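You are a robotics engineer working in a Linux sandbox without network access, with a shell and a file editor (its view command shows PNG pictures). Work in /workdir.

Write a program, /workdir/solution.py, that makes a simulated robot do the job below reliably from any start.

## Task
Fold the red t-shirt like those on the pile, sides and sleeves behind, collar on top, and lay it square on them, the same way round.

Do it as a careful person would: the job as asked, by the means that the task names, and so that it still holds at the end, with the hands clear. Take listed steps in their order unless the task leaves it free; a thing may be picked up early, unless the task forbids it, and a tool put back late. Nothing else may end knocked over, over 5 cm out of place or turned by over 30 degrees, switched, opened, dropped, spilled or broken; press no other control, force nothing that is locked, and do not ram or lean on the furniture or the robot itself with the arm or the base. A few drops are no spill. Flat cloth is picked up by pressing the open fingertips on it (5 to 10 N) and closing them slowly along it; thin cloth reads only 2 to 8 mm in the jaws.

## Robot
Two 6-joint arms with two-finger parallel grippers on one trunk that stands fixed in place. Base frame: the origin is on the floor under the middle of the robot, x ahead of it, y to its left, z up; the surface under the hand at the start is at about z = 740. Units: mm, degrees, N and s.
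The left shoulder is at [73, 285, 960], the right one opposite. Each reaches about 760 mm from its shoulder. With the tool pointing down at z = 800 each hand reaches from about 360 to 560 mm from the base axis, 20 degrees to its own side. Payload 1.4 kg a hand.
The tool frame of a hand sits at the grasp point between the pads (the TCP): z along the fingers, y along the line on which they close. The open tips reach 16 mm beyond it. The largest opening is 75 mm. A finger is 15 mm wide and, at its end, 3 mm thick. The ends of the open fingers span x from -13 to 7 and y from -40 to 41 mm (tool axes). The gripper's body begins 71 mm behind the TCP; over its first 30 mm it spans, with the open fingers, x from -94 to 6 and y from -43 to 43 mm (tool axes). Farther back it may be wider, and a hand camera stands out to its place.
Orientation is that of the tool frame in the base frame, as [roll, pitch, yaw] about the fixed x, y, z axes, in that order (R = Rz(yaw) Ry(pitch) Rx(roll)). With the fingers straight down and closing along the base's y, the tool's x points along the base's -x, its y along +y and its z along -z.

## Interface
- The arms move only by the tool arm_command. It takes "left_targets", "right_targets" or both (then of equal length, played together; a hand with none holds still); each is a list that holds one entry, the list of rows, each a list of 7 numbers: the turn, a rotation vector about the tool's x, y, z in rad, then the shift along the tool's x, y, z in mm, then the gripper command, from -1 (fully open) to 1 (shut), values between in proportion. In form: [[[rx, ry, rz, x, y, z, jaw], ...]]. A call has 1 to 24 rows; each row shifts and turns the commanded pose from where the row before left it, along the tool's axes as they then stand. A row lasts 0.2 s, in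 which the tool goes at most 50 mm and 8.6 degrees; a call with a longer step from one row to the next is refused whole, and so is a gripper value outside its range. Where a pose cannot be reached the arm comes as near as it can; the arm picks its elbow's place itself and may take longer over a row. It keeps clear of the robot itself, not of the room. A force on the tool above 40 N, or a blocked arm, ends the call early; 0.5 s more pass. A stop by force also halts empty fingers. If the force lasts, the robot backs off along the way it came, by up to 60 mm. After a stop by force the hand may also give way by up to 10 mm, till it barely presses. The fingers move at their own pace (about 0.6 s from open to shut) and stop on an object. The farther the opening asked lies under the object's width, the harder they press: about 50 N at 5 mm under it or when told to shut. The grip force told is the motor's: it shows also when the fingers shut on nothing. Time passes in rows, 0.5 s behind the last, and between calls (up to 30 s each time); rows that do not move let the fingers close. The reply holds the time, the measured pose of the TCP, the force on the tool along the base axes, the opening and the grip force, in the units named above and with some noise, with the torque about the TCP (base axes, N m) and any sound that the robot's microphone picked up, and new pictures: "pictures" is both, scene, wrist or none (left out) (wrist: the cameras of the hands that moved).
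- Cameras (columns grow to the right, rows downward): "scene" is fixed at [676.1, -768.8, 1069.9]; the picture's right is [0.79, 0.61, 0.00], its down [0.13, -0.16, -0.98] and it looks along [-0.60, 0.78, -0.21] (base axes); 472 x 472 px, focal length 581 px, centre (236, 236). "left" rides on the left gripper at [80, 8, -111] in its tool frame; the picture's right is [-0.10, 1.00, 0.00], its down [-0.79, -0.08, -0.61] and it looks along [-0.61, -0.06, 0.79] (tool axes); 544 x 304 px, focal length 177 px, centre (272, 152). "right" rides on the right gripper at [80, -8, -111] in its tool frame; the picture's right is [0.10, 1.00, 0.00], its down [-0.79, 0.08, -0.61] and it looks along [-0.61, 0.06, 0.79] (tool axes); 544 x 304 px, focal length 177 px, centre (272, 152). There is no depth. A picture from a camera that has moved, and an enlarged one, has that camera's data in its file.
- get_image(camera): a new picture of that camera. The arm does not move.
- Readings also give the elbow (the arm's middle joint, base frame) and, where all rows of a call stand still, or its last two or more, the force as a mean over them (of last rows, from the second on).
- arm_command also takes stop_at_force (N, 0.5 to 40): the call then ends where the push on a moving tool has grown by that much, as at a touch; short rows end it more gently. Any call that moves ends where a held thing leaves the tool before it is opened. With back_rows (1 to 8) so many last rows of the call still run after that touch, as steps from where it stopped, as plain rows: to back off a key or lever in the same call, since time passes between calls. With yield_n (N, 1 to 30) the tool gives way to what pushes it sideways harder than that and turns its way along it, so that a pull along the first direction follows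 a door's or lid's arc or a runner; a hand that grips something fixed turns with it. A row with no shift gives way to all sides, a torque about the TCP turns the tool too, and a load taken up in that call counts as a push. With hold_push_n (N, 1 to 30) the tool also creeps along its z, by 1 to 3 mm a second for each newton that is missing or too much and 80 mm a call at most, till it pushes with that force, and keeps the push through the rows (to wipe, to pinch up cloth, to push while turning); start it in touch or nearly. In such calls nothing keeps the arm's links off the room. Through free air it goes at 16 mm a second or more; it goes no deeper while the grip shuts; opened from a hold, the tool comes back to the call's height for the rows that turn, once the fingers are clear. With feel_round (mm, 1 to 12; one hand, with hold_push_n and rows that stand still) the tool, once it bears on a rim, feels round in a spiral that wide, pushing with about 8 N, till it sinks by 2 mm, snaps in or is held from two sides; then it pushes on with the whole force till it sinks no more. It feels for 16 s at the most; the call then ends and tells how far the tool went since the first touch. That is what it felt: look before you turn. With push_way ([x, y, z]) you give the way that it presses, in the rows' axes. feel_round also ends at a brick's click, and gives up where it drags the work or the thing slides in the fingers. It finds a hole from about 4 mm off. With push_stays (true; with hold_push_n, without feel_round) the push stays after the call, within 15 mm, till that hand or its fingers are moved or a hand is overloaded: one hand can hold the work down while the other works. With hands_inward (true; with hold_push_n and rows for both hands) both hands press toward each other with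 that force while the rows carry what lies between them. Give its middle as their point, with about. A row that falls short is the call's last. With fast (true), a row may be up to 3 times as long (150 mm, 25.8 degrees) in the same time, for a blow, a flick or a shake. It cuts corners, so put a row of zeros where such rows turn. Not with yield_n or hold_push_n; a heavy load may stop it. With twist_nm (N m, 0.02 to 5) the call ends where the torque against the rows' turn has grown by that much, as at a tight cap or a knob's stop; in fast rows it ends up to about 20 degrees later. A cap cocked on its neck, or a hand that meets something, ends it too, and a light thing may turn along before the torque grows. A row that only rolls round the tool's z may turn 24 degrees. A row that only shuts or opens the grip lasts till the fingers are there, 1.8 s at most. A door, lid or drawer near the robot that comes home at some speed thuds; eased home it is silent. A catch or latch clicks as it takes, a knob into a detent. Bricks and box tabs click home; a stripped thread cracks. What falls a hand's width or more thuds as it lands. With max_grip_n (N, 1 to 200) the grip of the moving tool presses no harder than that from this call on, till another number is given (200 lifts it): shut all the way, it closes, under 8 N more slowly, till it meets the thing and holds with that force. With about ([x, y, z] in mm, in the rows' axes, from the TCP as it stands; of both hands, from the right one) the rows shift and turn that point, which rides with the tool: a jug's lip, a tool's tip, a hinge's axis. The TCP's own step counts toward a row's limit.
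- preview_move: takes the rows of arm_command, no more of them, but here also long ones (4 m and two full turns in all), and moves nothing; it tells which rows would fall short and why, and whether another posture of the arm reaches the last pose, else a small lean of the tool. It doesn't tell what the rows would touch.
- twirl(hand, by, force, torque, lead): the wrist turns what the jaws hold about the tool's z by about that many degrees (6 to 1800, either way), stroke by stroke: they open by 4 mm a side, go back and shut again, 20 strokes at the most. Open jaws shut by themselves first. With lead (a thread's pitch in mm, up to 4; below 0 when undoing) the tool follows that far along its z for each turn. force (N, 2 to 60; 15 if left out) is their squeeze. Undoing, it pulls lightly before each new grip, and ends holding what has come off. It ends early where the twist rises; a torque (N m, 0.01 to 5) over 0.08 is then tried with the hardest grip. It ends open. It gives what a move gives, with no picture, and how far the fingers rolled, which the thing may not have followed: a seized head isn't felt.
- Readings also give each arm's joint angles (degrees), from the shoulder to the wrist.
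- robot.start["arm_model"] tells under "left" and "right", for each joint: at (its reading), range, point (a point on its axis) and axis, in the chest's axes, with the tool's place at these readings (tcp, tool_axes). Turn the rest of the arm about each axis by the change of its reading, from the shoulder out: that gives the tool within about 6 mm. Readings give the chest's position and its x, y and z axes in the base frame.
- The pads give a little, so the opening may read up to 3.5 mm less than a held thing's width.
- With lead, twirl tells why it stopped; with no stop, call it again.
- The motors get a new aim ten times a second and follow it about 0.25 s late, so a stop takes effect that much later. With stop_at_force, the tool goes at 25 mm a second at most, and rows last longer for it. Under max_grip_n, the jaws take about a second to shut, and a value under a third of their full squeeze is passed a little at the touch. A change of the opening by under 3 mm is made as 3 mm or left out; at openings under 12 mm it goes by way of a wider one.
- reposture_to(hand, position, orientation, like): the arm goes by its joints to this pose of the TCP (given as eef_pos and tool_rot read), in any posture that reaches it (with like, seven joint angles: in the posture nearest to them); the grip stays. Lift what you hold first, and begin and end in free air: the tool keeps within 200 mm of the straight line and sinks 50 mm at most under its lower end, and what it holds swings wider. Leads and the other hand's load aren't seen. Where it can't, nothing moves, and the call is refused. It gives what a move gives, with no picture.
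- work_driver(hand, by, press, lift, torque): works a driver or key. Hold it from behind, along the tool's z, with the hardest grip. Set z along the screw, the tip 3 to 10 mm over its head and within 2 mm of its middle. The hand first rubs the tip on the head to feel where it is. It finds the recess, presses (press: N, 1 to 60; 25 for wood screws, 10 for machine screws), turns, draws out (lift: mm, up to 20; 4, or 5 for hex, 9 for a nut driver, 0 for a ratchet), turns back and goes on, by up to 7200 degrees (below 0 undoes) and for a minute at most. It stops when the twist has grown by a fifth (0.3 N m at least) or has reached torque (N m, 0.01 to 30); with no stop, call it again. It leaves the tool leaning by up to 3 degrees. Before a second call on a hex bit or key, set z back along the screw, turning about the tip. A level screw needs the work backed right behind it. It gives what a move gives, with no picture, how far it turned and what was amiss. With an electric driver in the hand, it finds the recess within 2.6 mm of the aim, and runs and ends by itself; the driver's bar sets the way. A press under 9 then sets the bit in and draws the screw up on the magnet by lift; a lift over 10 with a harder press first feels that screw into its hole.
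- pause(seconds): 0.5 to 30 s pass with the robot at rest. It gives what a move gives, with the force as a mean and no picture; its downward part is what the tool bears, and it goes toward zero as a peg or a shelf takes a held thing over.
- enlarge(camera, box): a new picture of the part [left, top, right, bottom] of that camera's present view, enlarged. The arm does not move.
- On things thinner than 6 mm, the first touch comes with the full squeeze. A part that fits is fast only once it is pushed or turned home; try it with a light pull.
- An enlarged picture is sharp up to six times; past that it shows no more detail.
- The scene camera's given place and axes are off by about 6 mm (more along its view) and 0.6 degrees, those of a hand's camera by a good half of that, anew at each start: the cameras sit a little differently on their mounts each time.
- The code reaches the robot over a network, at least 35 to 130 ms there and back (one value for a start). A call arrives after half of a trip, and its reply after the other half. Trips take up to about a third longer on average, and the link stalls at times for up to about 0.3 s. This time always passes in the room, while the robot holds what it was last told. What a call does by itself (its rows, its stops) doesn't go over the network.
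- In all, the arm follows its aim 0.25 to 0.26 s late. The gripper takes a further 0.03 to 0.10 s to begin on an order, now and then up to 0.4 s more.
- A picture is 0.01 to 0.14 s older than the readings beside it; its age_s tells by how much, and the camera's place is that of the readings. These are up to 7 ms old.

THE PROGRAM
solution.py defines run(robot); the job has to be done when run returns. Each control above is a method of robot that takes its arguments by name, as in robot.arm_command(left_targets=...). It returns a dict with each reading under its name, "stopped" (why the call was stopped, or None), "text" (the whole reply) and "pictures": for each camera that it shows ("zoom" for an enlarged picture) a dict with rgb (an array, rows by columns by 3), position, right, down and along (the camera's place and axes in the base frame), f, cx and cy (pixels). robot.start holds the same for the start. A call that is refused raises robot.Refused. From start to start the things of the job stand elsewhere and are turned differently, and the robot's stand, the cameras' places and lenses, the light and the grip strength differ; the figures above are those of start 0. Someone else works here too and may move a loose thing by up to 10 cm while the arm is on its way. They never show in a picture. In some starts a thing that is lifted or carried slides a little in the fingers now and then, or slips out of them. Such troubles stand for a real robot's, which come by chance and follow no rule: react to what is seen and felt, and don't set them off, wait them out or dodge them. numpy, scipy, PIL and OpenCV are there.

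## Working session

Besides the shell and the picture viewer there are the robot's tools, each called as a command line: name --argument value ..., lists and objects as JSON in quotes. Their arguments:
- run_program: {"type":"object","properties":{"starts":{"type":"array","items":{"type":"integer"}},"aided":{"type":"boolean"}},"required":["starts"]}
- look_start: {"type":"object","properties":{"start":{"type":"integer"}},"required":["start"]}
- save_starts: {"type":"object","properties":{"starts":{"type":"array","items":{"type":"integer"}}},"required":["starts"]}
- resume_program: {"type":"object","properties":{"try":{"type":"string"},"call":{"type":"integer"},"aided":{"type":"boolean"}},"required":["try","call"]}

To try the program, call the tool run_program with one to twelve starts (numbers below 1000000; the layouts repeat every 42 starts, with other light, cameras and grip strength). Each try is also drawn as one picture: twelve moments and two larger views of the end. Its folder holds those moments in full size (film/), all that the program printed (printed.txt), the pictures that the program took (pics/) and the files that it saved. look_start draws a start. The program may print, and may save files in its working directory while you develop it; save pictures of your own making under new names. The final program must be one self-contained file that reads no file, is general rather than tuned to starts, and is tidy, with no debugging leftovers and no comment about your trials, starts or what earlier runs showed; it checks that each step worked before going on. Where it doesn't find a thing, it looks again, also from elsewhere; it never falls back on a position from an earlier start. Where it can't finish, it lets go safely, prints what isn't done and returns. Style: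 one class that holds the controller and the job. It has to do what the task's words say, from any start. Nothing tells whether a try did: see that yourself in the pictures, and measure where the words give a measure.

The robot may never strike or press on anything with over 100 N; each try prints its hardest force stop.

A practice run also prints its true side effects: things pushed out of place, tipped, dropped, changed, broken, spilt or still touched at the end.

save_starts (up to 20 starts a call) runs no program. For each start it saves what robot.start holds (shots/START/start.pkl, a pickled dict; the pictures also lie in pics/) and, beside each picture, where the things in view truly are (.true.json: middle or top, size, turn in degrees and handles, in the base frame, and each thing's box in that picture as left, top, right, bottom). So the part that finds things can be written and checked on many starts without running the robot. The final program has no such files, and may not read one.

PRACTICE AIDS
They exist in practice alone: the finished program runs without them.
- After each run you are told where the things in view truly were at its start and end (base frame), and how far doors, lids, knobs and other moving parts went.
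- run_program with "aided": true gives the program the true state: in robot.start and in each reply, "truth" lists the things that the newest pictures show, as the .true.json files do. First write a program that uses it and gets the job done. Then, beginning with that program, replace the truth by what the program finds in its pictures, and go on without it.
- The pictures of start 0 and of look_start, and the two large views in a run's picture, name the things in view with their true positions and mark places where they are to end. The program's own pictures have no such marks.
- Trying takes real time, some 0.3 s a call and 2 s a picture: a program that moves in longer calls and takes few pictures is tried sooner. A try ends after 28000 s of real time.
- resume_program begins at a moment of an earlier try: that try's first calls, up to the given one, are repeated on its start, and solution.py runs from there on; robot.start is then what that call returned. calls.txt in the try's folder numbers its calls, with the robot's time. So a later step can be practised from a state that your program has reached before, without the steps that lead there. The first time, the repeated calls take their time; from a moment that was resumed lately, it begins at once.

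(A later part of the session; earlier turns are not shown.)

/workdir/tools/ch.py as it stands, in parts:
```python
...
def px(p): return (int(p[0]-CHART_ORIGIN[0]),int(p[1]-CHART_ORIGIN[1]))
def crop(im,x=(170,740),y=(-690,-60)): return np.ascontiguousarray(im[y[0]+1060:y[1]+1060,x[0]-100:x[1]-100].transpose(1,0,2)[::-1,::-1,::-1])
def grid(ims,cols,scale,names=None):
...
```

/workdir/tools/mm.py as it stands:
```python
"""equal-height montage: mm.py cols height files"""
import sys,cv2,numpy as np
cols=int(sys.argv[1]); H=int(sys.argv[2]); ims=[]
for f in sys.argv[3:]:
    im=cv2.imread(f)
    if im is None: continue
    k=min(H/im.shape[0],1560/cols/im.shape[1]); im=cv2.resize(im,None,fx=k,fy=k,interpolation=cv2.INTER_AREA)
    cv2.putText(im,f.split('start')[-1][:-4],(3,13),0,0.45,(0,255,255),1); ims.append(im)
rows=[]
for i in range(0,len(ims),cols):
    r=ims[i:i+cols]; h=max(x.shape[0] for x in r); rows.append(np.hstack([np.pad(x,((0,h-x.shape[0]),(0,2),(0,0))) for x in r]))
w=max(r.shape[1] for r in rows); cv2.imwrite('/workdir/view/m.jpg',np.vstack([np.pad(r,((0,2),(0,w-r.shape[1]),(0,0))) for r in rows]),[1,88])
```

run_program --starts '[120,121,122,123,124,125,127,128,129,130,131,132]' --aided true

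```text
start 120: the program ran to its end; ended at 118 s after 71 calls; force stops 0; side effects: party tee is still touched; picture: runs/016_start120/film.png
truly, at the start (base frame, mm): red t-shirt middle [416.0, -276.0, 776.0], its own corners (two of the hem, then the upper outer ends) [[417.0, -197.0, 745.0], [420.0, -269.0, 745.0], [314.0, -317.0, 745.0], [497.0, -227.0, 745.0]], the middle of its top edge [386.0, -358.0, 749.0], 21% lying open; shirt basket middle [407.0, -272.0, 780.0], turned 176.0 degrees; folded red t-shirt middle [361.0, 0.0, 771.0], turned -91.0 degrees; folded red t-shirt middle [371.0, 2.0, 750.0], turned -93.0 degrees
truly, at the end (base frame, mm): red t-shirt middle [405.0, -266.0, 1079.0], its own corners (two of the hem, then the upper outer ends) [[414.0, -54.0, 1190.0], [375.0, -227.0, 990.0], [424.0, -486.0, 1193.0], [401.0, -136.0, 896.0]], the middle of its top edge [405.0, -382.0, 968.0], 21% lying open; folded red t-shirt middle [361.0, 0.0, 771.0], turned -91.0 degrees

start 121: the program ran to its end; ended at 167 s after 86 calls; force stops 0; side effects: party tee is still touched; picture: runs/016_start121/film.png
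truly, at the start (base frame, mm): red t-shirt middle [463.0, -330.0, 776.0], its own corners (two of the hem, then the upper outer ends) [[454.0, -251.0, 745.0], [466.0, -322.0, 745.0], [368.0, -384.0, 745.0], [537.0, -270.0, 745.0]], the middle of its top edge [444.0, -415.0, 749.0], 21% lying open; folded red t-shirt middle [357.0, -12.0, 771.0], turned -81.0 degrees; folded red t-shirt middle [368.0, 0.0, 750.0], turned -83.0 degrees; shirt basket middle [453.0, -327.0, 780.0], turned -177.0 degrees
truly, at the end (base frame, mm): red t-shirt middle [667.0, -257.0, 978.0], its own corners (two of the hem, then the upper outer ends) [[659.0, -128.0, 750.0], [724.0, -419.0, 786.0], [712.0, -438.0, 1084.0], [612.0, -46.0, 1026.0]], the middle of its top edge [632.0, -241.0, 1055.0], 16% lying open; room light switch middle [988.0, 0.0, 1150.0], turned to 12.0 degrees (shut -12.0, open 12.0); folded red t-shirt middle [357.0, -12.0, 771.0], turned -81.0 degrees; folded red t-shirt middle [368.0, 0.0, 750.0], turned -83.0 degrees
truly, parts that move: room light switch turns from -12 (shut) to 12 (open) degrees: 12 at the start, 12 to 12 on the way, 12 at the end

start 122: the program ran to its end; ended at 52 s after 28 calls; force stops 0; side effects: none; picture: runs/016_start122/film.png
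truly, at the start (base frame, mm): red t-shirt middle [450.0, -309.0, 776.0], its own corners (two of the hem, then the upper outer ends) [[425.0, -234.0, 745.0], [452.0, -301.0, 745.0], [368.0, -383.0, 745.0], [510.0, -236.0, 745.0]], the middle of its top edge [450.0, -397.0, 749.0], 21% lying open; folded red t-shirt middle [347.0, -21.0, 771.0], turned -84.0 degrees; folded red t-shirt middle [359.0, -12.0, 750.0], turned -86.0 degrees; shirt basket middle [440.0, -308.0, 780.0], turned -165.0 degrees
truly, at the end (base frame, mm): red t-shirt middle [450.0, -309.0, 776.0], its own corners (two of the hem, then the upper outer ends) [[425.0, -234.0, 745.0], [452.0, -301.0, 745.0], [368.0, -383.0, 745.0], [510.0, -236.0, 745.0]], the middle of its top edge [450.0, -397.0, 749.0], 21% lying open; shirt basket middle [440.0, -308.0, 780.0], turned -165.0 degrees; folded red t-shirt middle [347.0, -21.0, 771.0], turned -84.0 degrees; folded red t-shirt middle [359.0, -12.0, 750.0], turned -86.0 degrees

start 123: the program ran to its end; ended at 138 s after 70 calls; force stops 0; side effects: party tee is still touched; picture: runs/016_start123/film.png
truly, at the start (base frame, mm): red t-shirt middle [391.0, -300.0, 776.0], its own corners (two of the hem, then the upper outer ends) [[378.0, -221.0, 745.0], [394.0, -292.0, 745.0], [298.0, -359.0, 745.0], [462.0, -237.0, 745.0]], the middle of its top edge [376.0, -386.0, 749.0], 20% lying open; folded red t-shirt middle [347.0, -18.0, 771.0], turned -86.0 degrees; shirt basket middle [381.0, -298.0, 780.0], turned -174.0 degrees; folded red t-shirt middle [359.0, -12.0, 750.0], turned -88.0 degrees
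truly, at the end (base frame, mm): red t-shirt middle [398.0, -275.0, 1082.0], its own corners (two of the hem, then the upper outer ends) [[413.0, -55.0, 1193.0], [368.0, -233.0, 999.0], [418.0, -498.0, 1196.0], [391.0, -150.0, 892.0]], the middle of its top edge [396.0, -396.0, 969.0], 20% lying open; folded red t-shirt middle [347.0, -18.0, 771.0], turned -86.0 degrees

start 124: the program ran to its end; ended at 270 s after 154 calls; force stops 0; side effects: none; picture: runs/016_start124/film.png
truly, at the start (base frame, mm): red t-shirt middle [393.0, -348.0, 776.0], its own corners (two of the hem, then the upper outer ends) [[387.0, -269.0, 745.0], [396.0, -341.0, 745.0], [294.0, -398.0, 745.0], [469.0, -293.0, 745.0]], the middle of its top edge [369.0, -432.0, 749.0], 20% lying open; shirt basket middle [383.0, -345.0, 780.0], turned -180.0 degrees; folded red t-shirt middle [352.0, 2.0, 771.0], turned -93.0 degrees; folded red t-shirt middle [362.0, 3.0, 750.0], turned -95.0 degrees
truly, at the end (base frame, mm): red t-shirt middle [324.0, -5.0, 802.0], its own corners (two of the hem, then the upper outer ends) [[359.0, 53.0, 783.0], [332.0, -33.0, 783.0], [325.0, -69.0, 782.0], [301.0, 65.0, 798.0]], the middle of its top edge [388.0, 1.0, 811.0], 26% lying open; shirt basket middle [383.0, -345.0, 780.0], turned -179.0 degrees; folded red t-shirt middle [352.0, 2.0, 771.0], turned -93.0 degrees; folded red t-shirt middle [362.0, 3.0, 750.0], turned -95.0 degrees
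truly, parts that move: room light switch turns from -12 (shut) to 12 (open) degrees: 12 at the start, 12 to 12 on the way, 12 at the end

start 125: the program ran to its end; ended at 301 s after 182 calls; force stops 0; side effects: none; picture: runs/016_start125/film.png
truly, at the start (base frame, mm): red t-shirt middle [398.0, -325.0, 776.0], its own corners (two of the hem, then the upper outer ends) [[389.0, -246.0, 745.0], [401.0, -317.0, 745.0], [302.0, -379.0, 745.0], [471.0, -266.0, 745.0]], the middle of its top edge [379.0, -410.0, 749.0], 21% lying open; folded red t-shirt middle [350.0, 4.0, 771.0], turned -92.0 degrees; folded red t-shirt middle [360.0, 4.0, 750.0], turned -95.0 degrees; shirt basket middle [388.0, -322.0, 780.0], turned -177.0 degrees
truly, at the end (base frame, mm): red t-shirt middle [340.0, 7.0, 803.0], its own corners (two of the hem, then the upper outer ends) [[422.0, 35.0, 783.0], [383.0, -18.0, 783.0], [333.0, -35.0, 799.0], [353.0, 114.0, 779.0]], the middle of its top edge [451.0, -4.0, 783.0], 25% lying open; shirt basket middle [381.0, -317.0, 780.0], turned -178.0 degrees; folded red t-shirt middle [350.0, 4.0, 771.0], turned -92.0 degrees; folded red t-shirt middle [360.0, 4.0, 750.0], turned -95.0 degrees
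truly, parts that move: room light switch turns from -12 (shut) to 12 (open) degrees: 12 at the start, 12 to 12 on the way, 12 at the end

start 127: the program ran to its end; ended at 273 s after 155 calls; force stops 0; side effects: none; picture: runs/016_start127/film.png
truly, at the start (base frame, mm): red t-shirt middle [413.0, -298.0, 776.0], its own corners (two of the hem, then the upper outer ends) [[394.0, -221.0, 745.0], [415.0, -291.0, 745.0], [326.0, -365.0, 745.0], [479.0, -230.0, 745.0]], the middle of its top edge [406.0, -385.0, 749.0], 20% lying open; folded red t-shirt middle [361.0, -17.0, 771.0], turned -90.0 degrees; folded red t-shirt middle [371.0, -14.0, 750.0], turned -92.0 degrees; shirt basket middle [404.0, -297.0, 780.0], turned -169.0 degrees
truly, at the end (base frame, mm): red t-shirt middle [347.0, -50.0, 795.0], its own corners (two of the hem, then the upper outer ends) [[404.0, -4.0, 788.0], [365.0, -169.0, 742.0], [336.0, -14.0, 811.0], [334.0, 77.0, 788.0]], the middle of its top edge [461.0, -26.0, 795.0], 27% lying open; shirt basket middle [398.0, -295.0, 780.0], turned -171.0 degrees; folded red t-shirt middle [361.0, -17.0, 771.0], turned -90.0 degrees; folded red t-shirt middle [371.0, -14.0, 750.0], turned -92.0 degrees
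truly, parts that move: room light switch turns from -12 (shut) to 12 (open) degrees: 12 at the start, 12 to 12 on the way, 12 at the end

start 128: the program ran to its end; ended at 285 s after 161 calls; force stops 0; side effects: none; picture: runs/016_start128/film.png
truly, at the start (base frame, mm): red t-shirt middle [456.0, -306.0, 776.0], its own corners (two of the hem, then the upper outer ends) [[452.0, -226.0, 745.0], [459.0, -299.0, 745.0], [356.0, -353.0, 745.0], [533.0, -252.0, 745.0]], the middle of its top edge [431.0, -390.0, 749.0], 20% lying open; folded red t-shirt middle [368.0, 5.0, 771.0], turned -89.0 degrees; folded red t-shirt middle [378.0, 9.0, 750.0], turned -91.0 degrees; shirt basket middle [446.0, -302.0, 780.0], turned 179.0 degrees
truly, at the end (base frame, mm): red t-shirt middle [361.0, 3.0, 805.0], its own corners (two of the hem, then the upper outer ends) [[394.0, 50.0, 785.0], [405.0, -50.0, 785.0], [333.0, -26.0, 809.0], [372.0, 47.0, 814.0]], the middle of its top edge [462.0, -4.0, 795.0], 21% lying open; shirt basket middle [442.0, -300.0, 780.0], turned 178.0 degrees; folded red t-shirt middle [368.0, 5.0, 771.0], turned -89.0 degrees; folded red t-shirt middle [378.0, 9.0, 750.0], turned -91.0 degrees
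truly, parts that move: room light switch turns from -12 (shut) to 12 (open) degrees: 12 at the start, 12 to 12 on the way, 12 at the end

start 129: the program ran to its end; ended at 267 s after 155 calls; force stops 0; side effects: none; picture: runs/016_start129/film.png
truly, at the start (base frame, mm): red t-shirt middle [465.0, -320.0, 776.0], its own corners (two of the hem, then the upper outer ends) [[488.0, -244.0, 745.0], [470.0, -315.0, 745.0], [355.0, -331.0, 745.0], [556.0, -295.0, 745.0]], the middle of its top edge [413.0, -391.0, 749.0], 21% lying open; shirt basket middle [457.0, -314.0, 780.0], turned 159.0 degrees; folded red t-shirt middle [360.0, -21.0, 771.0], turned -81.0 degrees; folded red t-shirt middle [371.0, -9.0, 750.0], turned -84.0 degrees
truly, at the end (base frame, mm): red t-shirt middle [339.0, -28.0, 800.0], its own corners (two of the hem, then the upper outer ends) [[406.0, 57.0, 783.0], [423.0, -79.0, 783.0], [337.0, -45.0, 788.0], [320.0, 17.0, 805.0]], the middle of its top edge [448.0, -7.0, 794.0], 27% lying open; shirt basket middle [459.0, -313.0, 780.0], turned 160.0 degrees; folded red t-shirt middle [360.0, -21.0, 771.0], turned -81.0 degrees; folded red t-shirt middle [371.0, -9.0, 750.0], turned -84.0 degrees
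truly, parts that move: room light switch turns from -12 (shut) to 12 (open) degrees: 12 at the start, 12 to 12 on the way, 12 at the end

start 130: the program ran to its end; ended at 306 s after 176 calls; force stops 0; side effects: none; picture: runs/016_start130/film.png
truly, at the start (base frame, mm): red t-shirt middle [437.0, -317.0, 776.0], its own corners (two of the hem, then the upper outer ends) [[441.0, -238.0, 745.0], [441.0, -310.0, 745.0], [333.0, -354.0, 745.0], [519.0, -271.0, 745.0]], the middle of its top edge [403.0, -398.0, 749.0], 21% lying open; shirt basket middle [428.0, -313.0, 780.0], turned 173.0 degrees; folded red t-shirt middle [355.0, -13.0, 771.0], turned -96.0 degrees; folded red t-shirt middle [365.0, -16.0, 750.0], turned -99.0 degrees
truly, at the end (base frame, mm): red t-shirt middle [341.0, -20.0, 795.0], its own corners (two of the hem, then the upper outer ends) [[404.0, 72.0, 783.0], [384.0, -120.0, 785.0], [360.0, 5.0, 788.0], [342.0, 90.0, 791.0]], the middle of its top edge [480.0, -39.0, 770.0], 32% lying open; shirt basket middle [424.0, -313.0, 780.0], turned 174.0 degrees; folded red t-shirt middle [355.0, -13.0, 771.0], turned -96.0 degrees; folded red t-shirt middle [365.0, -16.0, 750.0], turned -99.0 degrees
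truly, parts that move: room light switch turns from -12 (shut) to 12 (open) degrees: 12 at the start, 12 to 12 on the way, 12 at the end

start 131: the program ran to its end; ended at 240 s after 142 calls; force stops 0; side effects: none; picture: runs/016_start131/film.png
truly, at the start (base frame, mm): red t-shirt middle [416.0, -349.0, 776.0], its own corners (two of the hem, then the upper outer ends) [[393.0, -273.0, 745.0], [418.0, -341.0, 745.0], [332.0, -420.0, 745.0], [478.0, -277.0, 745.0]], the middle of its top edge [413.0, -436.0, 749.0], 21% lying open; folded red t-shirt middle [357.0, -35.0, 771.0], turned -78.0 degrees; shirt basket middle [406.0, -348.0, 780.0], turned -166.0 degrees; folded red t-shirt middle [367.0, -22.0, 750.0], turned -81.0 degrees
truly, at the end (base frame, mm): red t-shirt middle [468.0, -353.0, 749.0], its own corners (two of the hem, then the upper outer ends) [[646.0, -278.0, 754.0], [689.0, -357.0, 752.0], [431.0, -390.0, 754.0], [399.0, -350.0, 758.0]], the middle of its top edge [275.0, -406.0, 742.0], 51% lying open; folded red t-shirt middle [357.0, -35.0, 771.0], turned -78.0 degrees; folded red t-shirt middle [367.0, -22.0, 750.0], turned -81.0 degrees
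truly, parts that move: white card box right lid wing turns from 90 (shut) to 0 (open) degrees: 0 at the start, 0 to 0 on the way, 0 at the end; white card box right back ear turns from 90 (shut) to 0 (open) degrees: 0 at the start, 0 to 0 on the way, 0 at the end; white card box lid turns from 90 (shut) to 0 (open) degrees: 0 at the start, 0 to 0 on the way, 0 at the end; white card box lid flap turns from 90 (shut) to 0 (open) degrees: 0 at the start, 0 to 0 on the way, 0 at the end; room light switch turns from -12 (shut) to 12 (open) degrees: 12 at the start, 12 to 12 on the way, 12 at the end

start 132: the program ran to its end; ended at 116 s after 72 calls; force stops 0; side effects: party tee is still touched; picture: runs/016_start132/film.png
truly, at the start (base frame, mm): red t-shirt middle [417.0, -299.0, 776.0], its own corners (two of the hem, then the upper outer ends) [[425.0, -220.0, 745.0], [422.0, -292.0, 745.0], [312.0, -331.0, 745.0], [502.0, -257.0, 745.0]], the middle of its top edge [380.0, -378.0, 749.0], 21% lying open; folded red t-shirt middle [358.0, -30.0, 771.0], turned -89.0 degrees; folded red t-shirt middle [368.0, -26.0, 750.0], turned -92.0 degrees; shirt basket middle [408.0, -294.0, 780.0], turned 171.0 degrees
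truly, at the end (base frame, mm): red t-shirt middle [403.0, -269.0, 1079.0], its own corners (two of the hem, then the upper outer ends) [[412.0, -61.0, 1191.0], [365.0, -223.0, 997.0], [424.0, -487.0, 1191.0], [412.0, -137.0, 896.0]], the middle of its top edge [406.0, -384.0, 963.0], 19% lying open; folded red t-shirt middle [358.0, -30.0, 771.0], turned -89.0 degrees
```

```bash
cd /workdir && cp solution.py dev/exp16.py; for n in 120 121 122 123 132; do echo "== $n"; grep -v -E "^ +(File|try|~|s\.|self|if|raise|\^)| pile | heap |lay ready" runs/016_start$n/log.txt | cut -c1-200 | tail -n 4; done; for n in 124 125 127 128 129 130 131; do echo "== $n"; cut -c1-170 runs/016_start$n/log.txt | grep -v "cal off" | grep -v -E "^ +(File|try|~|s\.|self|if|raise|\^)| pile | heap |lay |first edges|shake hangs"; done
```

```text
== 120
    carry([station(0, 325, 30)], gently=True)
                                     lean, rolls[hand]) for middle, a, z, lean in stations]
    return tip, self.pose(hand, self.solve(hand, tip, tool(bearing(hand, tip), lean) @ turn(UP, roll)))[1]
core.Setback: the right hand cannot reach [ 179. -396. 1058.]
== 121
  stopped shake stopped in row 9 (right hand): the arm was blocked; the commanded pose is now the measured one
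Traceback (most recent call last):
core.Setback: stopped in row 9 (right hand): the arm was blocked
== 122
Traceback (most recent call last):
TypeError: unsupported operand type(s) for -: 'NoneType' and 'float'
== 123
    carry([station(0, 325, 30)], gently=True)
                                     lean, rolls[hand]) for middle, a, z, lean in stations]
    return tip, self.pose(hand, self.solve(hand, tip, tool(bearing(hand, tip), lean) @ turn(UP, roll)))[1]
core.Setback: the right hand cannot reach [ 150. -407. 1058.]
== 132
    carry([station(0, 325, 30)], gently=True)
                                     lean, rolls[hand]) for middle, a, z, lean in stations]
    return tip, self.pose(hand, self.solve(hand, tip, tool(bearing(hand, tip), lean) @ turn(UP, roll)))[1]
core.Setback: the right hand cannot reach [ 162. -402. 1058.]
== 124
0 cal (-60, 0, 90, 0, 46, 14, 55)
105 hang corner 0 error [  3.5 -15.1   5.4]
113 hang caught [ 24.  -1. -20.] span 408
129 first open 0.69 neck [23, 18] 33.3 misfit 0.40 [[411, 126, 5], [150, 108, 20], [87, -191, 1], [90, 252, 5], [-15, 13, 2]] 82135
138 shake pinch l [ 283. -221.  765.] slide [  2.  -2. -11.] lean 34 r 567 t 4.1 5.4 2.9 42.8
143 shake pinch r [ 425. -441.  757.] slide [  1.   3. -12.] lean 11 r 391 t 4.4 6.5 3.6 39.7
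162 flat open 0.81 neck [46, -2] 17.0 misfit 1.48 [[360, 166, 3], [348, -150, 11], [70, -184, 1], [64, 182, 1], [24, 3, 4]] 122119
162 flat edges [154 201 198 151 152 154 154  11] [197 207 211 168 168 168 165 165]
179 sleeve pinch r [ 439. -498.  757.] slide [ -4.   2. -12.] lean 1 r 428 t 13.0 7.3 6.5 6.0
182 sleeve edge 98.0 [140, -40, 22]
183 sleeve edge 89.0 [135, -22, 17]
192 sleeve pinch r [ 324. -147.  761.] slide [ -3.  -3. -14.] lean 1 r 305 t 4.4 9.8 4.3 50.3
195 sleeve edge 99.0 [136, 38, 25]
196 sleeve edge 88.0 [137, 16, 27]
207 strip open 0.56 neck [-13, 3] 24.3 misfit 1.51 [[384, 122, 2], [335, -190, 12], [126, -40, 16], [141, 7, 17], [31, 0, 2]] 83809
207 strip edges [ 83  84 100 125 151 149 188  82] [ 66  83  68  73  83 100 115 114]
207 strip w [78. 85.]
217 lift pinch l [ 294. -275.  763.] slide [ 0. -1. -8.] lean 34 r 621 t 5.4 6.4 2.2 49.3
226 lift pinch r [ 333. -401.  759.] slide [  2.   3. -13.] lean 10 r 291 t 9.5 8.1 6.5 7.1
234 lift over [[-9, 55, 420], [-5, -52, 420]] [[12, 46, 55], [-16, -44, 52], [34, -65, 304], [27, 65, 288], [-44, 3, 395]]
236 lift low [[-117, 60, 220], [-122, -54, 224]] [[5, 48, 9], [-15, -39, 4], [-93, -78, 107], [-91, 66, 75], [-150, 9, 197]]
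239 lift set [[54, 70, 30], [54, -68, 30]] [[8, 48, 4], [-15, -39, 4], [-21, -75, 3], [-49, 58, 20], [28, 6, 34]]
246 end end [[75, -31, 328], [-27, -379, 187]] [[8, 48, 4], [-15, -39, 4], [-21, -75, 3], [-50, 58, 19], [39, -2, 32]]
246 end box [[-121, 65, 16], [-117, -87, -9], [84, -93, 13], [62, 76, 24]] 836.0 0.26 [3, -3, -8]
== 125
0 cal (-60, 1, 90, 1, 46, 0, 55)
107 hang corner 0 error [ 16.4 -10.9   2.4]
110 hang caught [ 17.   4. -29.] span 395
129 first open 0.65 neck [14, 37] 31.6 misfit 0.28 [[430, 108, 3], [138, 106, 24], [110, -193, 5], [104, 243, 6], [4, 2, 2]] 74426
143 shake pinch l [ 270. -211.  763.] slide [  2.   2. -12.] lean 36 r 552 t 9.0 7.0 2.9 40.5
148 shake pinch r [ 409. -434.  759.] slide [  1.   3. -14.] lean 10 r 374 t 4.5 5.6 3.6 42.3
166 flat open 0.91 neck [12, -2] 17.7 misfit 0.62 [[422, 143, 2], [415, -149, 12], [134, -192, 1], [94, 240, 4], [2, 1, 2]] 136433
166 flat edges [109 156 186 206 158 157 156 155] [141 202 244 216 159 157 156 153]
176 hem pinch r [ 640. -366.  759.] slide [ -1.  -3. -12.] lean 27 r 584 t 4.6 5.8 3.2 51.2
188 sleeve pinch r [ 456. -481.  760.] slide [  3.  -2. -15.] lean 2 r 435 t 4.3 6.7 4.0 51.1
191 sleeve edge 100.0 [142, -49, 29]
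192 sleeve edge 96.0 [134, -26, 18]
201 hem pinch r [ 566. -129.  757.] slide [  1.  -1. -11.] lean 15 r 534 t 4.1 6.5 2.9 50.6
217 sleeve pinch r [ 322. -137.  760.] slide [ -4.  -2. -16.] lean 1 r 309 t 8.7 6.4 2.5 50.9
220 sleeve edge 100.0 [136, 30, 26]
221 sleeve edge 92.0 [137, 7, 25]
228 strip open 0.51 neck [8, 4] 14.8 misfit 0.16 [[409, 42, 22], [415, -47, 25], [136, -27, 13], [152, 39, 20], [3, 3, 2]] 75968
228 strip edges [85 87 88 87 86 82 77 69] [ 74  88  96 106 114 112 104 100]
235 drag pinch r [ 300. -276.  762.] slide [  2.   2. -17.] lean 1 r 241 t 3.5 7.4 2.5 51.2
244 dragged open 0.51 neck [-2, -6] 8.9 misfit 0.21 [[405, 71, 22], [418, -18, 25], [134, -16, 14], [133, 48, 18], [1, 7, 2]] 47217
244 dragged edges [81 82 82 78 74 67  0  0] [ 86  91 102 113 122 127   0   0]
244 dragged w [81. 88.]
254 lift pinch l [ 288. -262.  767.] slide [ -3.   2. -15.] lean 35 r 606 t 6.3 5.8 2.9 34.0
259 lift pinch r [ 305. -400.  761.] slide [  2.   4. -14.] lean 11 r 265 t 4.2 6.9 4.3 48.0
266 lift over [[-5, 70, 414], [-9, -70, 420]] [[63, 34, 44], [42, -9, 42], [29, -36, 321], [-27, 100, 335], [-31, -6, 431]]
268 lift low [[-120, 70, 219], [-124, -63, 221]] [[63, 39, 6], [36, -24, 16], [-92, -34, 113], [-133, 93, 133], [-150, -1, 225]]
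270 lift set [[55, 71, 33], [57, -72, 30]] [[71, 37, 4], [34, -20, 4], [-14, -37, 19], [0, 113, 5], [44, -8, 51]]
279 end end [[-22, -113, 353], [-31, -375, 181]] [[71, 37, 4], [35, -18, 4], [-14, -37, 20], [-1, 112, 0], [102, -1, 4]]
279 end box [[-99, 72, 27], [-78, -81, 23], [103, -69, 15], [102, 63, 18]] 838.0 0.25 [1, 2, -8]
== 127
0 cal (-60, 0, 82, 0, 46, 0, 30)
112 hang corner 0 error [-1.  -5.1 11.4]
115 hang caught [ 25.   3. -21.] span 398
133 first open 0.63 neck [7, 33] 32.6 misfit 0.43 [[427, 125, 5], [145, 106, 21], [123, -201, 4], [105, 235, 6], [4, 0, 2]] 72446
147 shake pinch l [ 264. -219.  764.] slide [  5.   0. -10.] lean 35 r 558 t 9.2 5.9 3.1 58.5
152 shake pinch r [ 407. -440.  760.] slide [  1.   2. -17.] lean 10 r 374 t 4.8 7.0 3.7 59.6
174 flat open 0.93 neck [8, -1] 17.2 misfit 0.83 [[425, 158, 3], [416, -155, 13], [114, -189, 10], [115, 221, 1], [5, 0, 2]] 138298
174 flat edges [117 163 207 200 162 164 165 164] [137 190 218 189 160 158 156 152]
187 sleeve pinch r [ 436. -525.  758.] slide [ -1.   1. -16.] lean 0 r 438 t 8.6 7.3 6.7 26.6
190 sleeve edge 87.0 [141, -23, 26]
191 sleeve edge 85.0 [135, -7, 19]
201 sleeve pinch r [ 315. -165.  760.] slide [ -0.  -1. -17.] lean 1 r 289 t 4.5 6.7 3.1 60.6
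204 sleeve edge 86.0 [137, 12, 28]
205 sleeve edge 85.0 [137, 5, 26]
212 strip open 0.57 neck [-1, 6] 10.1 misfit 0.30 [[398, 204, 17], [435, -61, 10], [131, 32, 15], [152, 9, 38], [3, 2, 2]] 83769
212 strip edges [68 68 69 70 70 73 75 80] [ 86  86  84  99 113 135 158 181]
212 strip w [74. 80.]
225 lift pinch l [ 267. -306.  767.] slide [ 1.  1. -9.] lean 44 r 640 t 8.4 6.7 1.8 60.2
228 lift pinch r [ 305. -426.  760.] slide [  2.   4. -14.] lean 11 r 275 t 3.6 7.8 3.5 59.9
235 lift over [[-7, 63, 422], [-9, -65, 421]] [[59, 18, 17], [42, -90, 42], [25, 11, 310], [-3, 94, 295], [-40, -6, 411]]
238 lift low [[-121, 62, 218], [-118, -57, 219]] [[44, 16, 12], [6, -146, -37], [-85, 8, 103], [-113, 92, 87], [-149, -1, 201]]
240 lift set [[60, 60, 34], [60, -66, 32]] [[46, 16, 7], [6, -148, -37], [-22, 7, 32], [-25, 97, 10], [33, -6, 35]]
248 end end [[-28, -43, 373], [-55, -349, 182]] [[45, 17, 9], [6, -148, -37], [-23, 7, 32], [-25, 98, 9], [102, -5, 16]]
248 end box [[-83, -133, 19], [99, -67, 10], [85, 73, 21], [-38, 95, 18]] 827.0 0.26 [2, 4, -8]
== 128
0 cal (-60, 0, 86, 1, 36, 0, 55)
110 hang corner 0 error [-1.4 -2.3  9.7]
118 hang caught [26.  4. -2.] span 400
134 first open 0.66 neck [4, 35] 34.8 misfit 0.22 [[429, 98, 8], [162, 98, 26], [111, -207, 2], [102, 239, 5], [3, -1, 2]] 92389
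143 shake pinch l [ 254. -222.  765.] slide [  3.  -0. -12.] lean 34 r 557 t 4.7 5.5 3.0 39.2
147 shake pinch r [ 407. -438.  761.] slide [  2.   3. -16.] lean 10 r 373 t 4.0 6.6 3.5 54.9
166 flat open 0.9 neck [15, -1] 17.1 misfit 1.13 [[414, 150, 7], [409, -146, 2], [111, -211, 1], [108, 209, 1], [2, -1, 3]] 132116
166 flat edges [118 155 226 207 156 156 156 154] [ 85 199 216 211 163 162 159 157]
174 sleeve pinch r [ 447. -507.  759.] slide [  4.  -2. -13.] lean 2 r 439 t 3.8 8.0 3.0 55.0
177 sleeve edge 95.0 [142, -20, 25]
178 sleeve edge 92.0 [132, -3, 18]
192 sleeve pinch r [ 327. -141.  760.] slide [ -3.  -5. -15.] lean 1 r 310 t 8.2 7.2 5.1 55.2
195 sleeve edge 95.0 [139, 27, 27]
196 sleeve edge 87.0 [137, 8, 26]
203 strip open 0.56 neck [-14, 11] 14.0 misfit 0.14 [[420, 146, 15], [420, -90, 23], [129, -18, 9], [140, 13, 40], [3, -2, 2]] 82797
203 strip edges [ 74  77  80  82  83  90  96 101] [ 78  81  84  92  99 114 127 142]
215 drag pinch r [ 278. -278.  761.] slide [ -0.   2. -16.] lean 1 r 219 t 8.7 7.9 5.7 6.5
222 dragged open 0.56 neck [-5, -2] 7.7 misfit 0.12 [[403, 165, 14], [429, -49, 23], [129, -13, 11], [125, 34, 29], [4, -1, 2]] 58967
222 dragged edges [75 78 79 78 77 75  0  0] [ 78  78  88 100 114 133 152 170]
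222 dragged w [77. 77.]
231 lift pinch l [ 257. -279.  765.] slide [  2.   1. -11.] lean 34 r 611 t 5.2 6.2 3.0 54.7
240 lift pinch r [ 273. -400.  761.] slide [  2.   3. -14.] lean 10 r 235 t 8.2 7.7 5.4 7.9
248 lift over [[-7, 62, 427], [-9, -65, 429]] [[30, 36, 58], [47, -73, 36], [38, -28, 308], [33, 46, 350], [-28, -5, 422]]
250 lift low [[-118, 60, 218], [-120, -57, 220]] [[28, 43, 7], [35, -60, 19], [-81, -34, 89], [-79, 36, 134], [-138, -2, 200]]
253 lift set [[68, 62, 33], [69, -64, 32]] [[30, 45, 4], [41, -58, 4], [-30, -30, 31], [10, 42, 34], [55, -4, 31]]
261 end end [[42, -8, 353], [-66, -375, 184]] [[29, 46, 6], [39, -55, 6], [-33, -30, 30], [7, 43, 35], [97, -9, 16]]
261 end box [[-83, 77, 36], [-75, -86, 21], [107, -68, 15], [110, 53, 32]] 840.0 0.21 [3, 1, -8]
== 129
0 cal (0, 0, 86, 0, 36, 14, 55)
103 hang corner 0 error [ -3.9 -15.9   4. ]
107 hang caught [ 24.   1. -28.] span 403
124 first open 0.7 neck [5, -14] 35.4 misfit 0.39 [[431, 150, 7], [169, 99, 18], [104, -178, 14], [104, 248, 1], [4, 9, 2]] 82887
134 shake pinch l [ 282. -280.  765.] slide [  1.   0. -10.] lean 35 r 621 t 4.9 5.0 3.1 38.4
  stopped shake stopped in row 10 (right hand): the held thing left the tool; the commanded pose is now the measured one
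145 shake pinch r [ 434. -492.  758.] slide [ -1.   1. -11.] lean 11 r 420 t 11.0 6.7 3.1 39.2
167 flat open 0.91 neck [14, -6] 18.2 misfit 0.70 [[420, 157, 5], [405, -143, 2], [106, -175, 11], [115, 227, 1], [-3, 7, 2]] 136328
167 flat edges [112 157 209 194 160 157 159 155] [121 184 218 208 161 160 158 154]
181 sleeve pinch r [ 453. -534.  759.] slide [ -3.  -1. -14.] lean 1 r 457 t 8.7 6.7 6.5 7.3
183 sleeve edge 94.0 [141, -41, 29]
184 sleeve edge 88.0 [137, -21, 18]
194 sleeve pinch r [ 330. -183.  761.] slide [ -1.   1. -15.] lean 1 r 294 t 4.5 7.3 3.6 53.9
197 sleeve edge 99.0 [137, 19, 33]
198 sleeve edge 88.0 [137, -8, 26]
205 strip open 0.55 neck [-6, 14] 15.7 misfit 0.18 [[424, 107, 13], [421, -101, 17], [120, -10, 23], [136, 18, 25], [-1, 6, 2]] 81870
205 strip edges [ 78  82  86  91  97 104 112 123] [ 65  68  72  79  83  95 107 118]
205 strip w [82. 72.]
218 lift pinch l [ 266. -337.  763.] slide [-3.  1. -7.] lean 48 r 670 t 5.4 5.2 1.8 54.1
222 lift pinch r [ 302. -453.  760.] slide [  0.   4. -12.] lean 11 r 286 t 4.5 7.3 3.1 54.3
230 lift over [[-4, 50, 425], [-8, -51, 429]] [[54, 66, 31], [67, -38, 30], [35, -14, 297], [10, 31, 299], [-48, 4, 398]]
233 lift low [[-124, 52, 219], [-121, -52, 222]] [[60, 67, 10], [52, -54, 18], [-85, -10, 80], [-111, 44, 86], [-162, 7, 193]]
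235 lift set [[72, 64, 32], [67, -65, 29]] [[64, 73, 4], [60, -64, 3], [-22, -16, 9], [-26, 48, 26], [51, 5, 38]]
244 end end [[-40, -125, 342], [-108, -334, 180]] [[62, 73, 4], [57, -64, 4], [-22, -16, 9], [-29, 48, 26], [93, 3, 15]]
244 end box [[-105, 90, 20], [-97, -98, 23], [104, -62, 13], [49, 102, 2]] 833.0 0.27 [4, 4, -8]
== 130
0 cal (0, 1, 86, 1, 46, 14, 30)
113 hang corner 0 error [ 0.7 -8.6  7.2]
117 hang caught [ 31.   5. -14.] span 390
135 first open 0.71 neck [19, 7] 33.5 misfit 0.31 [[437, 127, 3], [175, 96, 19], [94, -191, 13], [106, 243, 3], [3, 3, 2]] 75651
146 shake pinch l [ 286. -232.  761.] slide [  0.  -0. -10.] lean 35 r 578 t 5.2 5.3 2.9 38.0
154 shake pinch r [ 431. -454.  761.] slide [  2.   0. -17.] lean 10 r 402 t 8.3 6.9 3.4 56.1
173 flat open 0.93 neck [11, 1] 14.5 misfit 0.92 [[420, 155, 2], [409, -156, 10], [92, -192, 11], [94, 241, 1], [-1, 6, 2]] 139111
173 flat edges [107 146 219 206 162 164 165 166] [129 196 241 220 157 156 155 151]
182 hem pinch r [ 637. -397.  758.] slide [  1.  -2. -12.] lean 25 r 585 t 4.7 7.6 2.9 56.1
199 sleeve pinch r [ 433. -521.  757.] slide [  5.  -3. -13.] lean 2 r 433 t 8.3 7.1 4.2 56.3
201 sleeve edge 94.0 [138, -24, 24]
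202 sleeve edge 85.0 [135, -5, 19]
212 hem pinch r [ 573. -158.  757.] slide [ -0.  -2. -13.] lean 10 r 532 t 4.1 5.9 2.9 46.1
223 sleeve pinch r [ 339. -145.  760.] slide [ -1.  -1. -16.] lean 0 r 319 t 3.6 7.7 2.5 56.0
226 sleeve edge 100.0 [140, 20, 29]
227 sleeve edge 90.0 [135, -8, 26]
233 strip open 0.49 neck [8, 20] 8.3 misfit 0.18 [[408, 55, 11], [394, -70, 6], [134, 2, 16], [151, 23, 28], [2, 5, 2]] 74236
233 strip edges [ 76  81  87  95 102  99  88  69] [ 67  75  86  95 104 106 100  97]
240 drag pinch r [ 298. -272.  760.] slide [  6.   2. -17.] lean 2 r 240 t 3.9 9.2 4.2 55.9
249 dragged open 0.5 neck [-3, -7] 2.6 misfit 0.32 [[406, 88, 16], [406, -38, 5], [126, 18, 18], [141, 46, 25], [-2, 10, 2]] 45082
249 dragged edges [70 73 77 80 81 72  0  0] [ 77  85  99 114 126  65   0   0]
249 dragged w [72. 79.]
259 lift pinch l [ 287. -270.  764.] slide [ -6.  -6. -14.] lean 35 r 614 t 5.4 6.3 2.9 47.9
264 lift pinch r [ 290. -393.  759.] slide [  4.   4. -14.] lean 11 r 248 t 4.5 7.8 3.6 56.0
271 lift over [[-7, 48, 425], [-12, -45, 422]] [[37, 73, 42], [48, -72, 35], [59, 11, 323], [0, 97, 303], [-20, 5, 401]]
274 lift low [[-122, 56, 218], [-122, -49, 221]] [[36, 90, 9], [36, -97, 10], [-79, 15, 104], [-101, 104, 91], [-136, 1, 197]]
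276 lift set [[58, 61, 32], [63, -60, 31]] [[35, 91, 4], [37, -100, 7], [0, 21, 8], [-28, 103, 13], [42, -2, 23]]
284 end end [[-48, -17, 341], [-13, -359, 185]] [[36, 92, 4], [37, -101, 6], [0, 21, 9], [-28, 103, 12], [124, -10, -9]]
284 end box [[-95, 82, 27], [-70, -138, -28], [139, -48, 7], [32, 102, 6]] 828.0 0.32 [-3, 2, -8]
== 131
0 cal (-100, 1, 90, 0, 46, 14, 70)
120 hang corner 0 error [-1.1 -2.3 10.2]
128 hang caught [ 26.   1. -23.] span 396
145 first open 0.61 neck [17, 61] 30.6 misfit 0.40 [[426, 96, 2], [128, 106, 10], [119, -217, 7], [105, 220, 38], [2, 1, 2]] 82179
155 shake pinch l [ 259. -215.  762.] slide [ 1.  2. -8.] lean 34 r 552 t 5.2 5.8 2.7 58.1
159 shake pinch r [ 393. -443.  761.] slide [  2.   3. -16.] lean 10 r 363 t 4.0 6.9 4.0 58.0
179 flat open 0.92 neck [7, 1] 16.2 misfit 0.79 [[416, 151, 2], [409, -157, 12], [117, -215, 3], [105, 209, 1], [2, -1, 2]] 138434
179 flat edges [109 147 216 211 154 160 165 165] [133 196 215 212 154 154 154 154]
188 hem pinch r [ 636. -434.  757.] slide [ -1.   1. -10.] lean 25 r 591 t 3.8 5.9 2.7 58.0
200 sleeve pinch r [ 437. -562.  758.] slide [ -0.  -0. -12.] lean 0 r 459 t 3.8 7.2 3.1 54.1
203 sleeve edge 97.0 [140, -32, 26]
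204 sleeve edge 93.0 [133, -11, 17]
215 hem pinch r [ 568. -191.  762.] slide [ -3.  -2. -17.] lean 6 r 520 t 4.3 6.7 2.9 48.9
228 sleeve pinch r [ 323. -195.  758.] slide [  1.  -3. -15.] lean 1 r 283 t 3.9 8.6 4.3 58.0
231 sleeve edge 99.0 [140, 33, 28]
232 sleeve edge 84.0 [136, 12, 26]
240 strip open 0.51 neck [8, 5] 15.2 misfit 0.21 [[394, 28, 14], [415, -60, 12], [157, -24, 14], [137, 23, 18], [3, 1, 2]] 76390
240 strip edges [ 83  87  94  97  98 102  94  74] [ 71  76  81  92  99 109 101  90]
240 strip w [87. 72.]
Traceback (most recent call last):
core.Setback: the left hand cannot pinch at [ 279. -341.  752.]
```

```bash
cd /workdir && sed -i 's/def crop(im,x=(170,740),y=(-690,-60))/def crop(im,x=(190,740),y=(-640,-100))/' tools/ch.py && python3 tools/ch.py 7 0.41 runs/016_start{124,125,127,128,129,130,131}/*_first.png runs/016_start{124,125,127,128,129,130,131}/*_flat.png runs/016_start{124,125,127,128,129,130,131}/*_strip.png && cp view/m.jpg view/a.jpg && python3 tools/ch.py 6 0.68 runs/016_start*/*_end.png && python3 -c "
import cv2,numpy as np
a,b=cv2.imread('view/a.jpg'),cv2.imread('view/m.jpg'); w=max(a.shape[1],b.shape[1]); cv2.imwrite('view/m.jpg',np.vstack([np.pad(x,((0,0),(0,w-x.shape[1]),(0,0))) for x in(a,b)]),[1,92])"
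```

```text
(no output)
```

View /workdir/view/m.jpg

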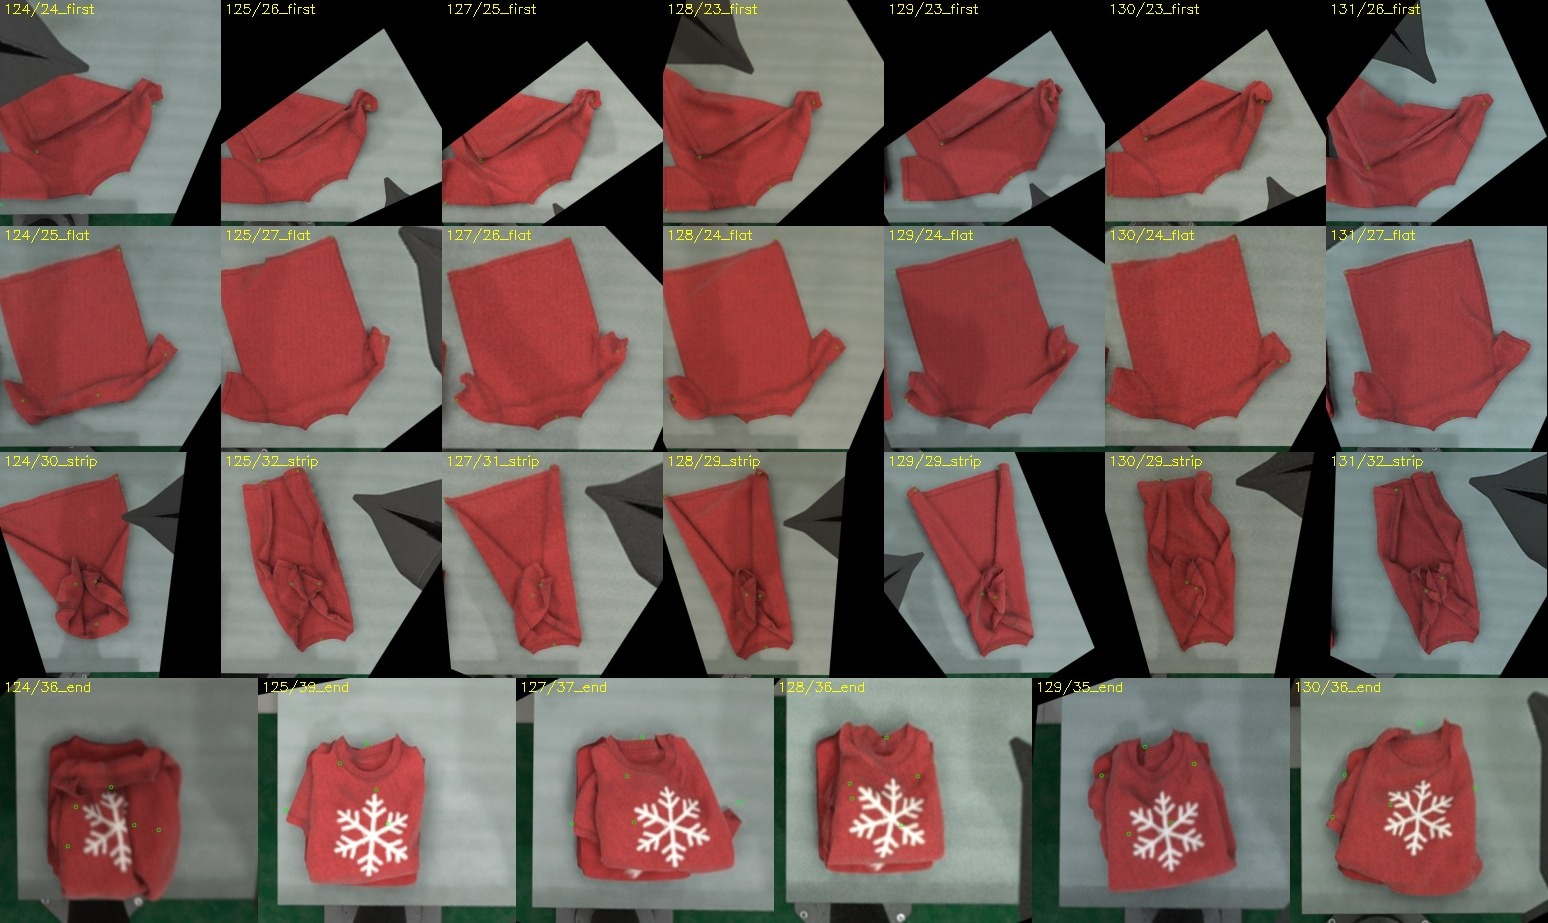

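```bash
cd /workdir
python3 tools/mm.py 10 400 $(for n in 125 127 128 129 130; do ls runs/016_start$n/*_lift_scene.png; done) && cp view/m.jpg view/a.jpg; python3 tools/mm.py 5 240 $(for n in 125 127 128 129 130; do ls runs/016_start$n/*_lift.png | head -1; done) $(for n in 125 127 128 129 130; do ls runs/016_start$n/*_end_scene.png; done); cat > tools/v.py <<'E'
import cv2,numpy as np
a,b=cv2.imread('/workdir/view/a.jpg'),cv2.imread('/workdir/view/m.jpg'); w=max(a.shape[1],b.shape[1]); cv2.imwrite('/workdir/view/m.jpg',np.vstack([np.pad(x,((0,0),(0,w-x.shape[1]),(0,0))) for x in(a,b)]),[1,92])
E
python3 tools/v.py; tail -n 3 runs/016_start121/trace.txt | cut -c1-200; tail -n 3 runs/016_start121/calls.txt | cut -c1-400
```

```text
84 arm shake 161.0 1596 L [261, -195, 762] [-0.8, 2.1, -0.2] 2.7 50.9 R [397, -426, 761] [2.0, -0.6, -1.0] 3.5 51.0 | [[558.0, -26.0, 748.0], [324.0, -204.0, 757.0], [465.0, -490.0, 745.0], [234.0, -1
85 arm shake 164.1 1629 L [403, -187, 1130] [-1.7, 2.2, -3.6] 2.7 51.1 R [491, -438, 1141] [-2.1, 1.1, -2.5] 3.5 50.8 | [[441.0, -249.0, 764.0], [534.0, -515.0, 841.0], [509.0, -512.0, 1146.0], [411.0
86 arm shake 167.4 1669 L [610, -114, 1115] [-0.7, -1.0, -0.5] 2.7 51.6 R [706, -364, 1089] [-2.0, 0.8, -0.1] 3.5 50.1 | [[660.0, -125.0, 750.0], [723.0, -409.0, 783.0], [710.0, -436.0, 1081.0], [612.
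84 161.0 s arm_command
85 164.1 s arm_command
86 167.4 s arm_command
```

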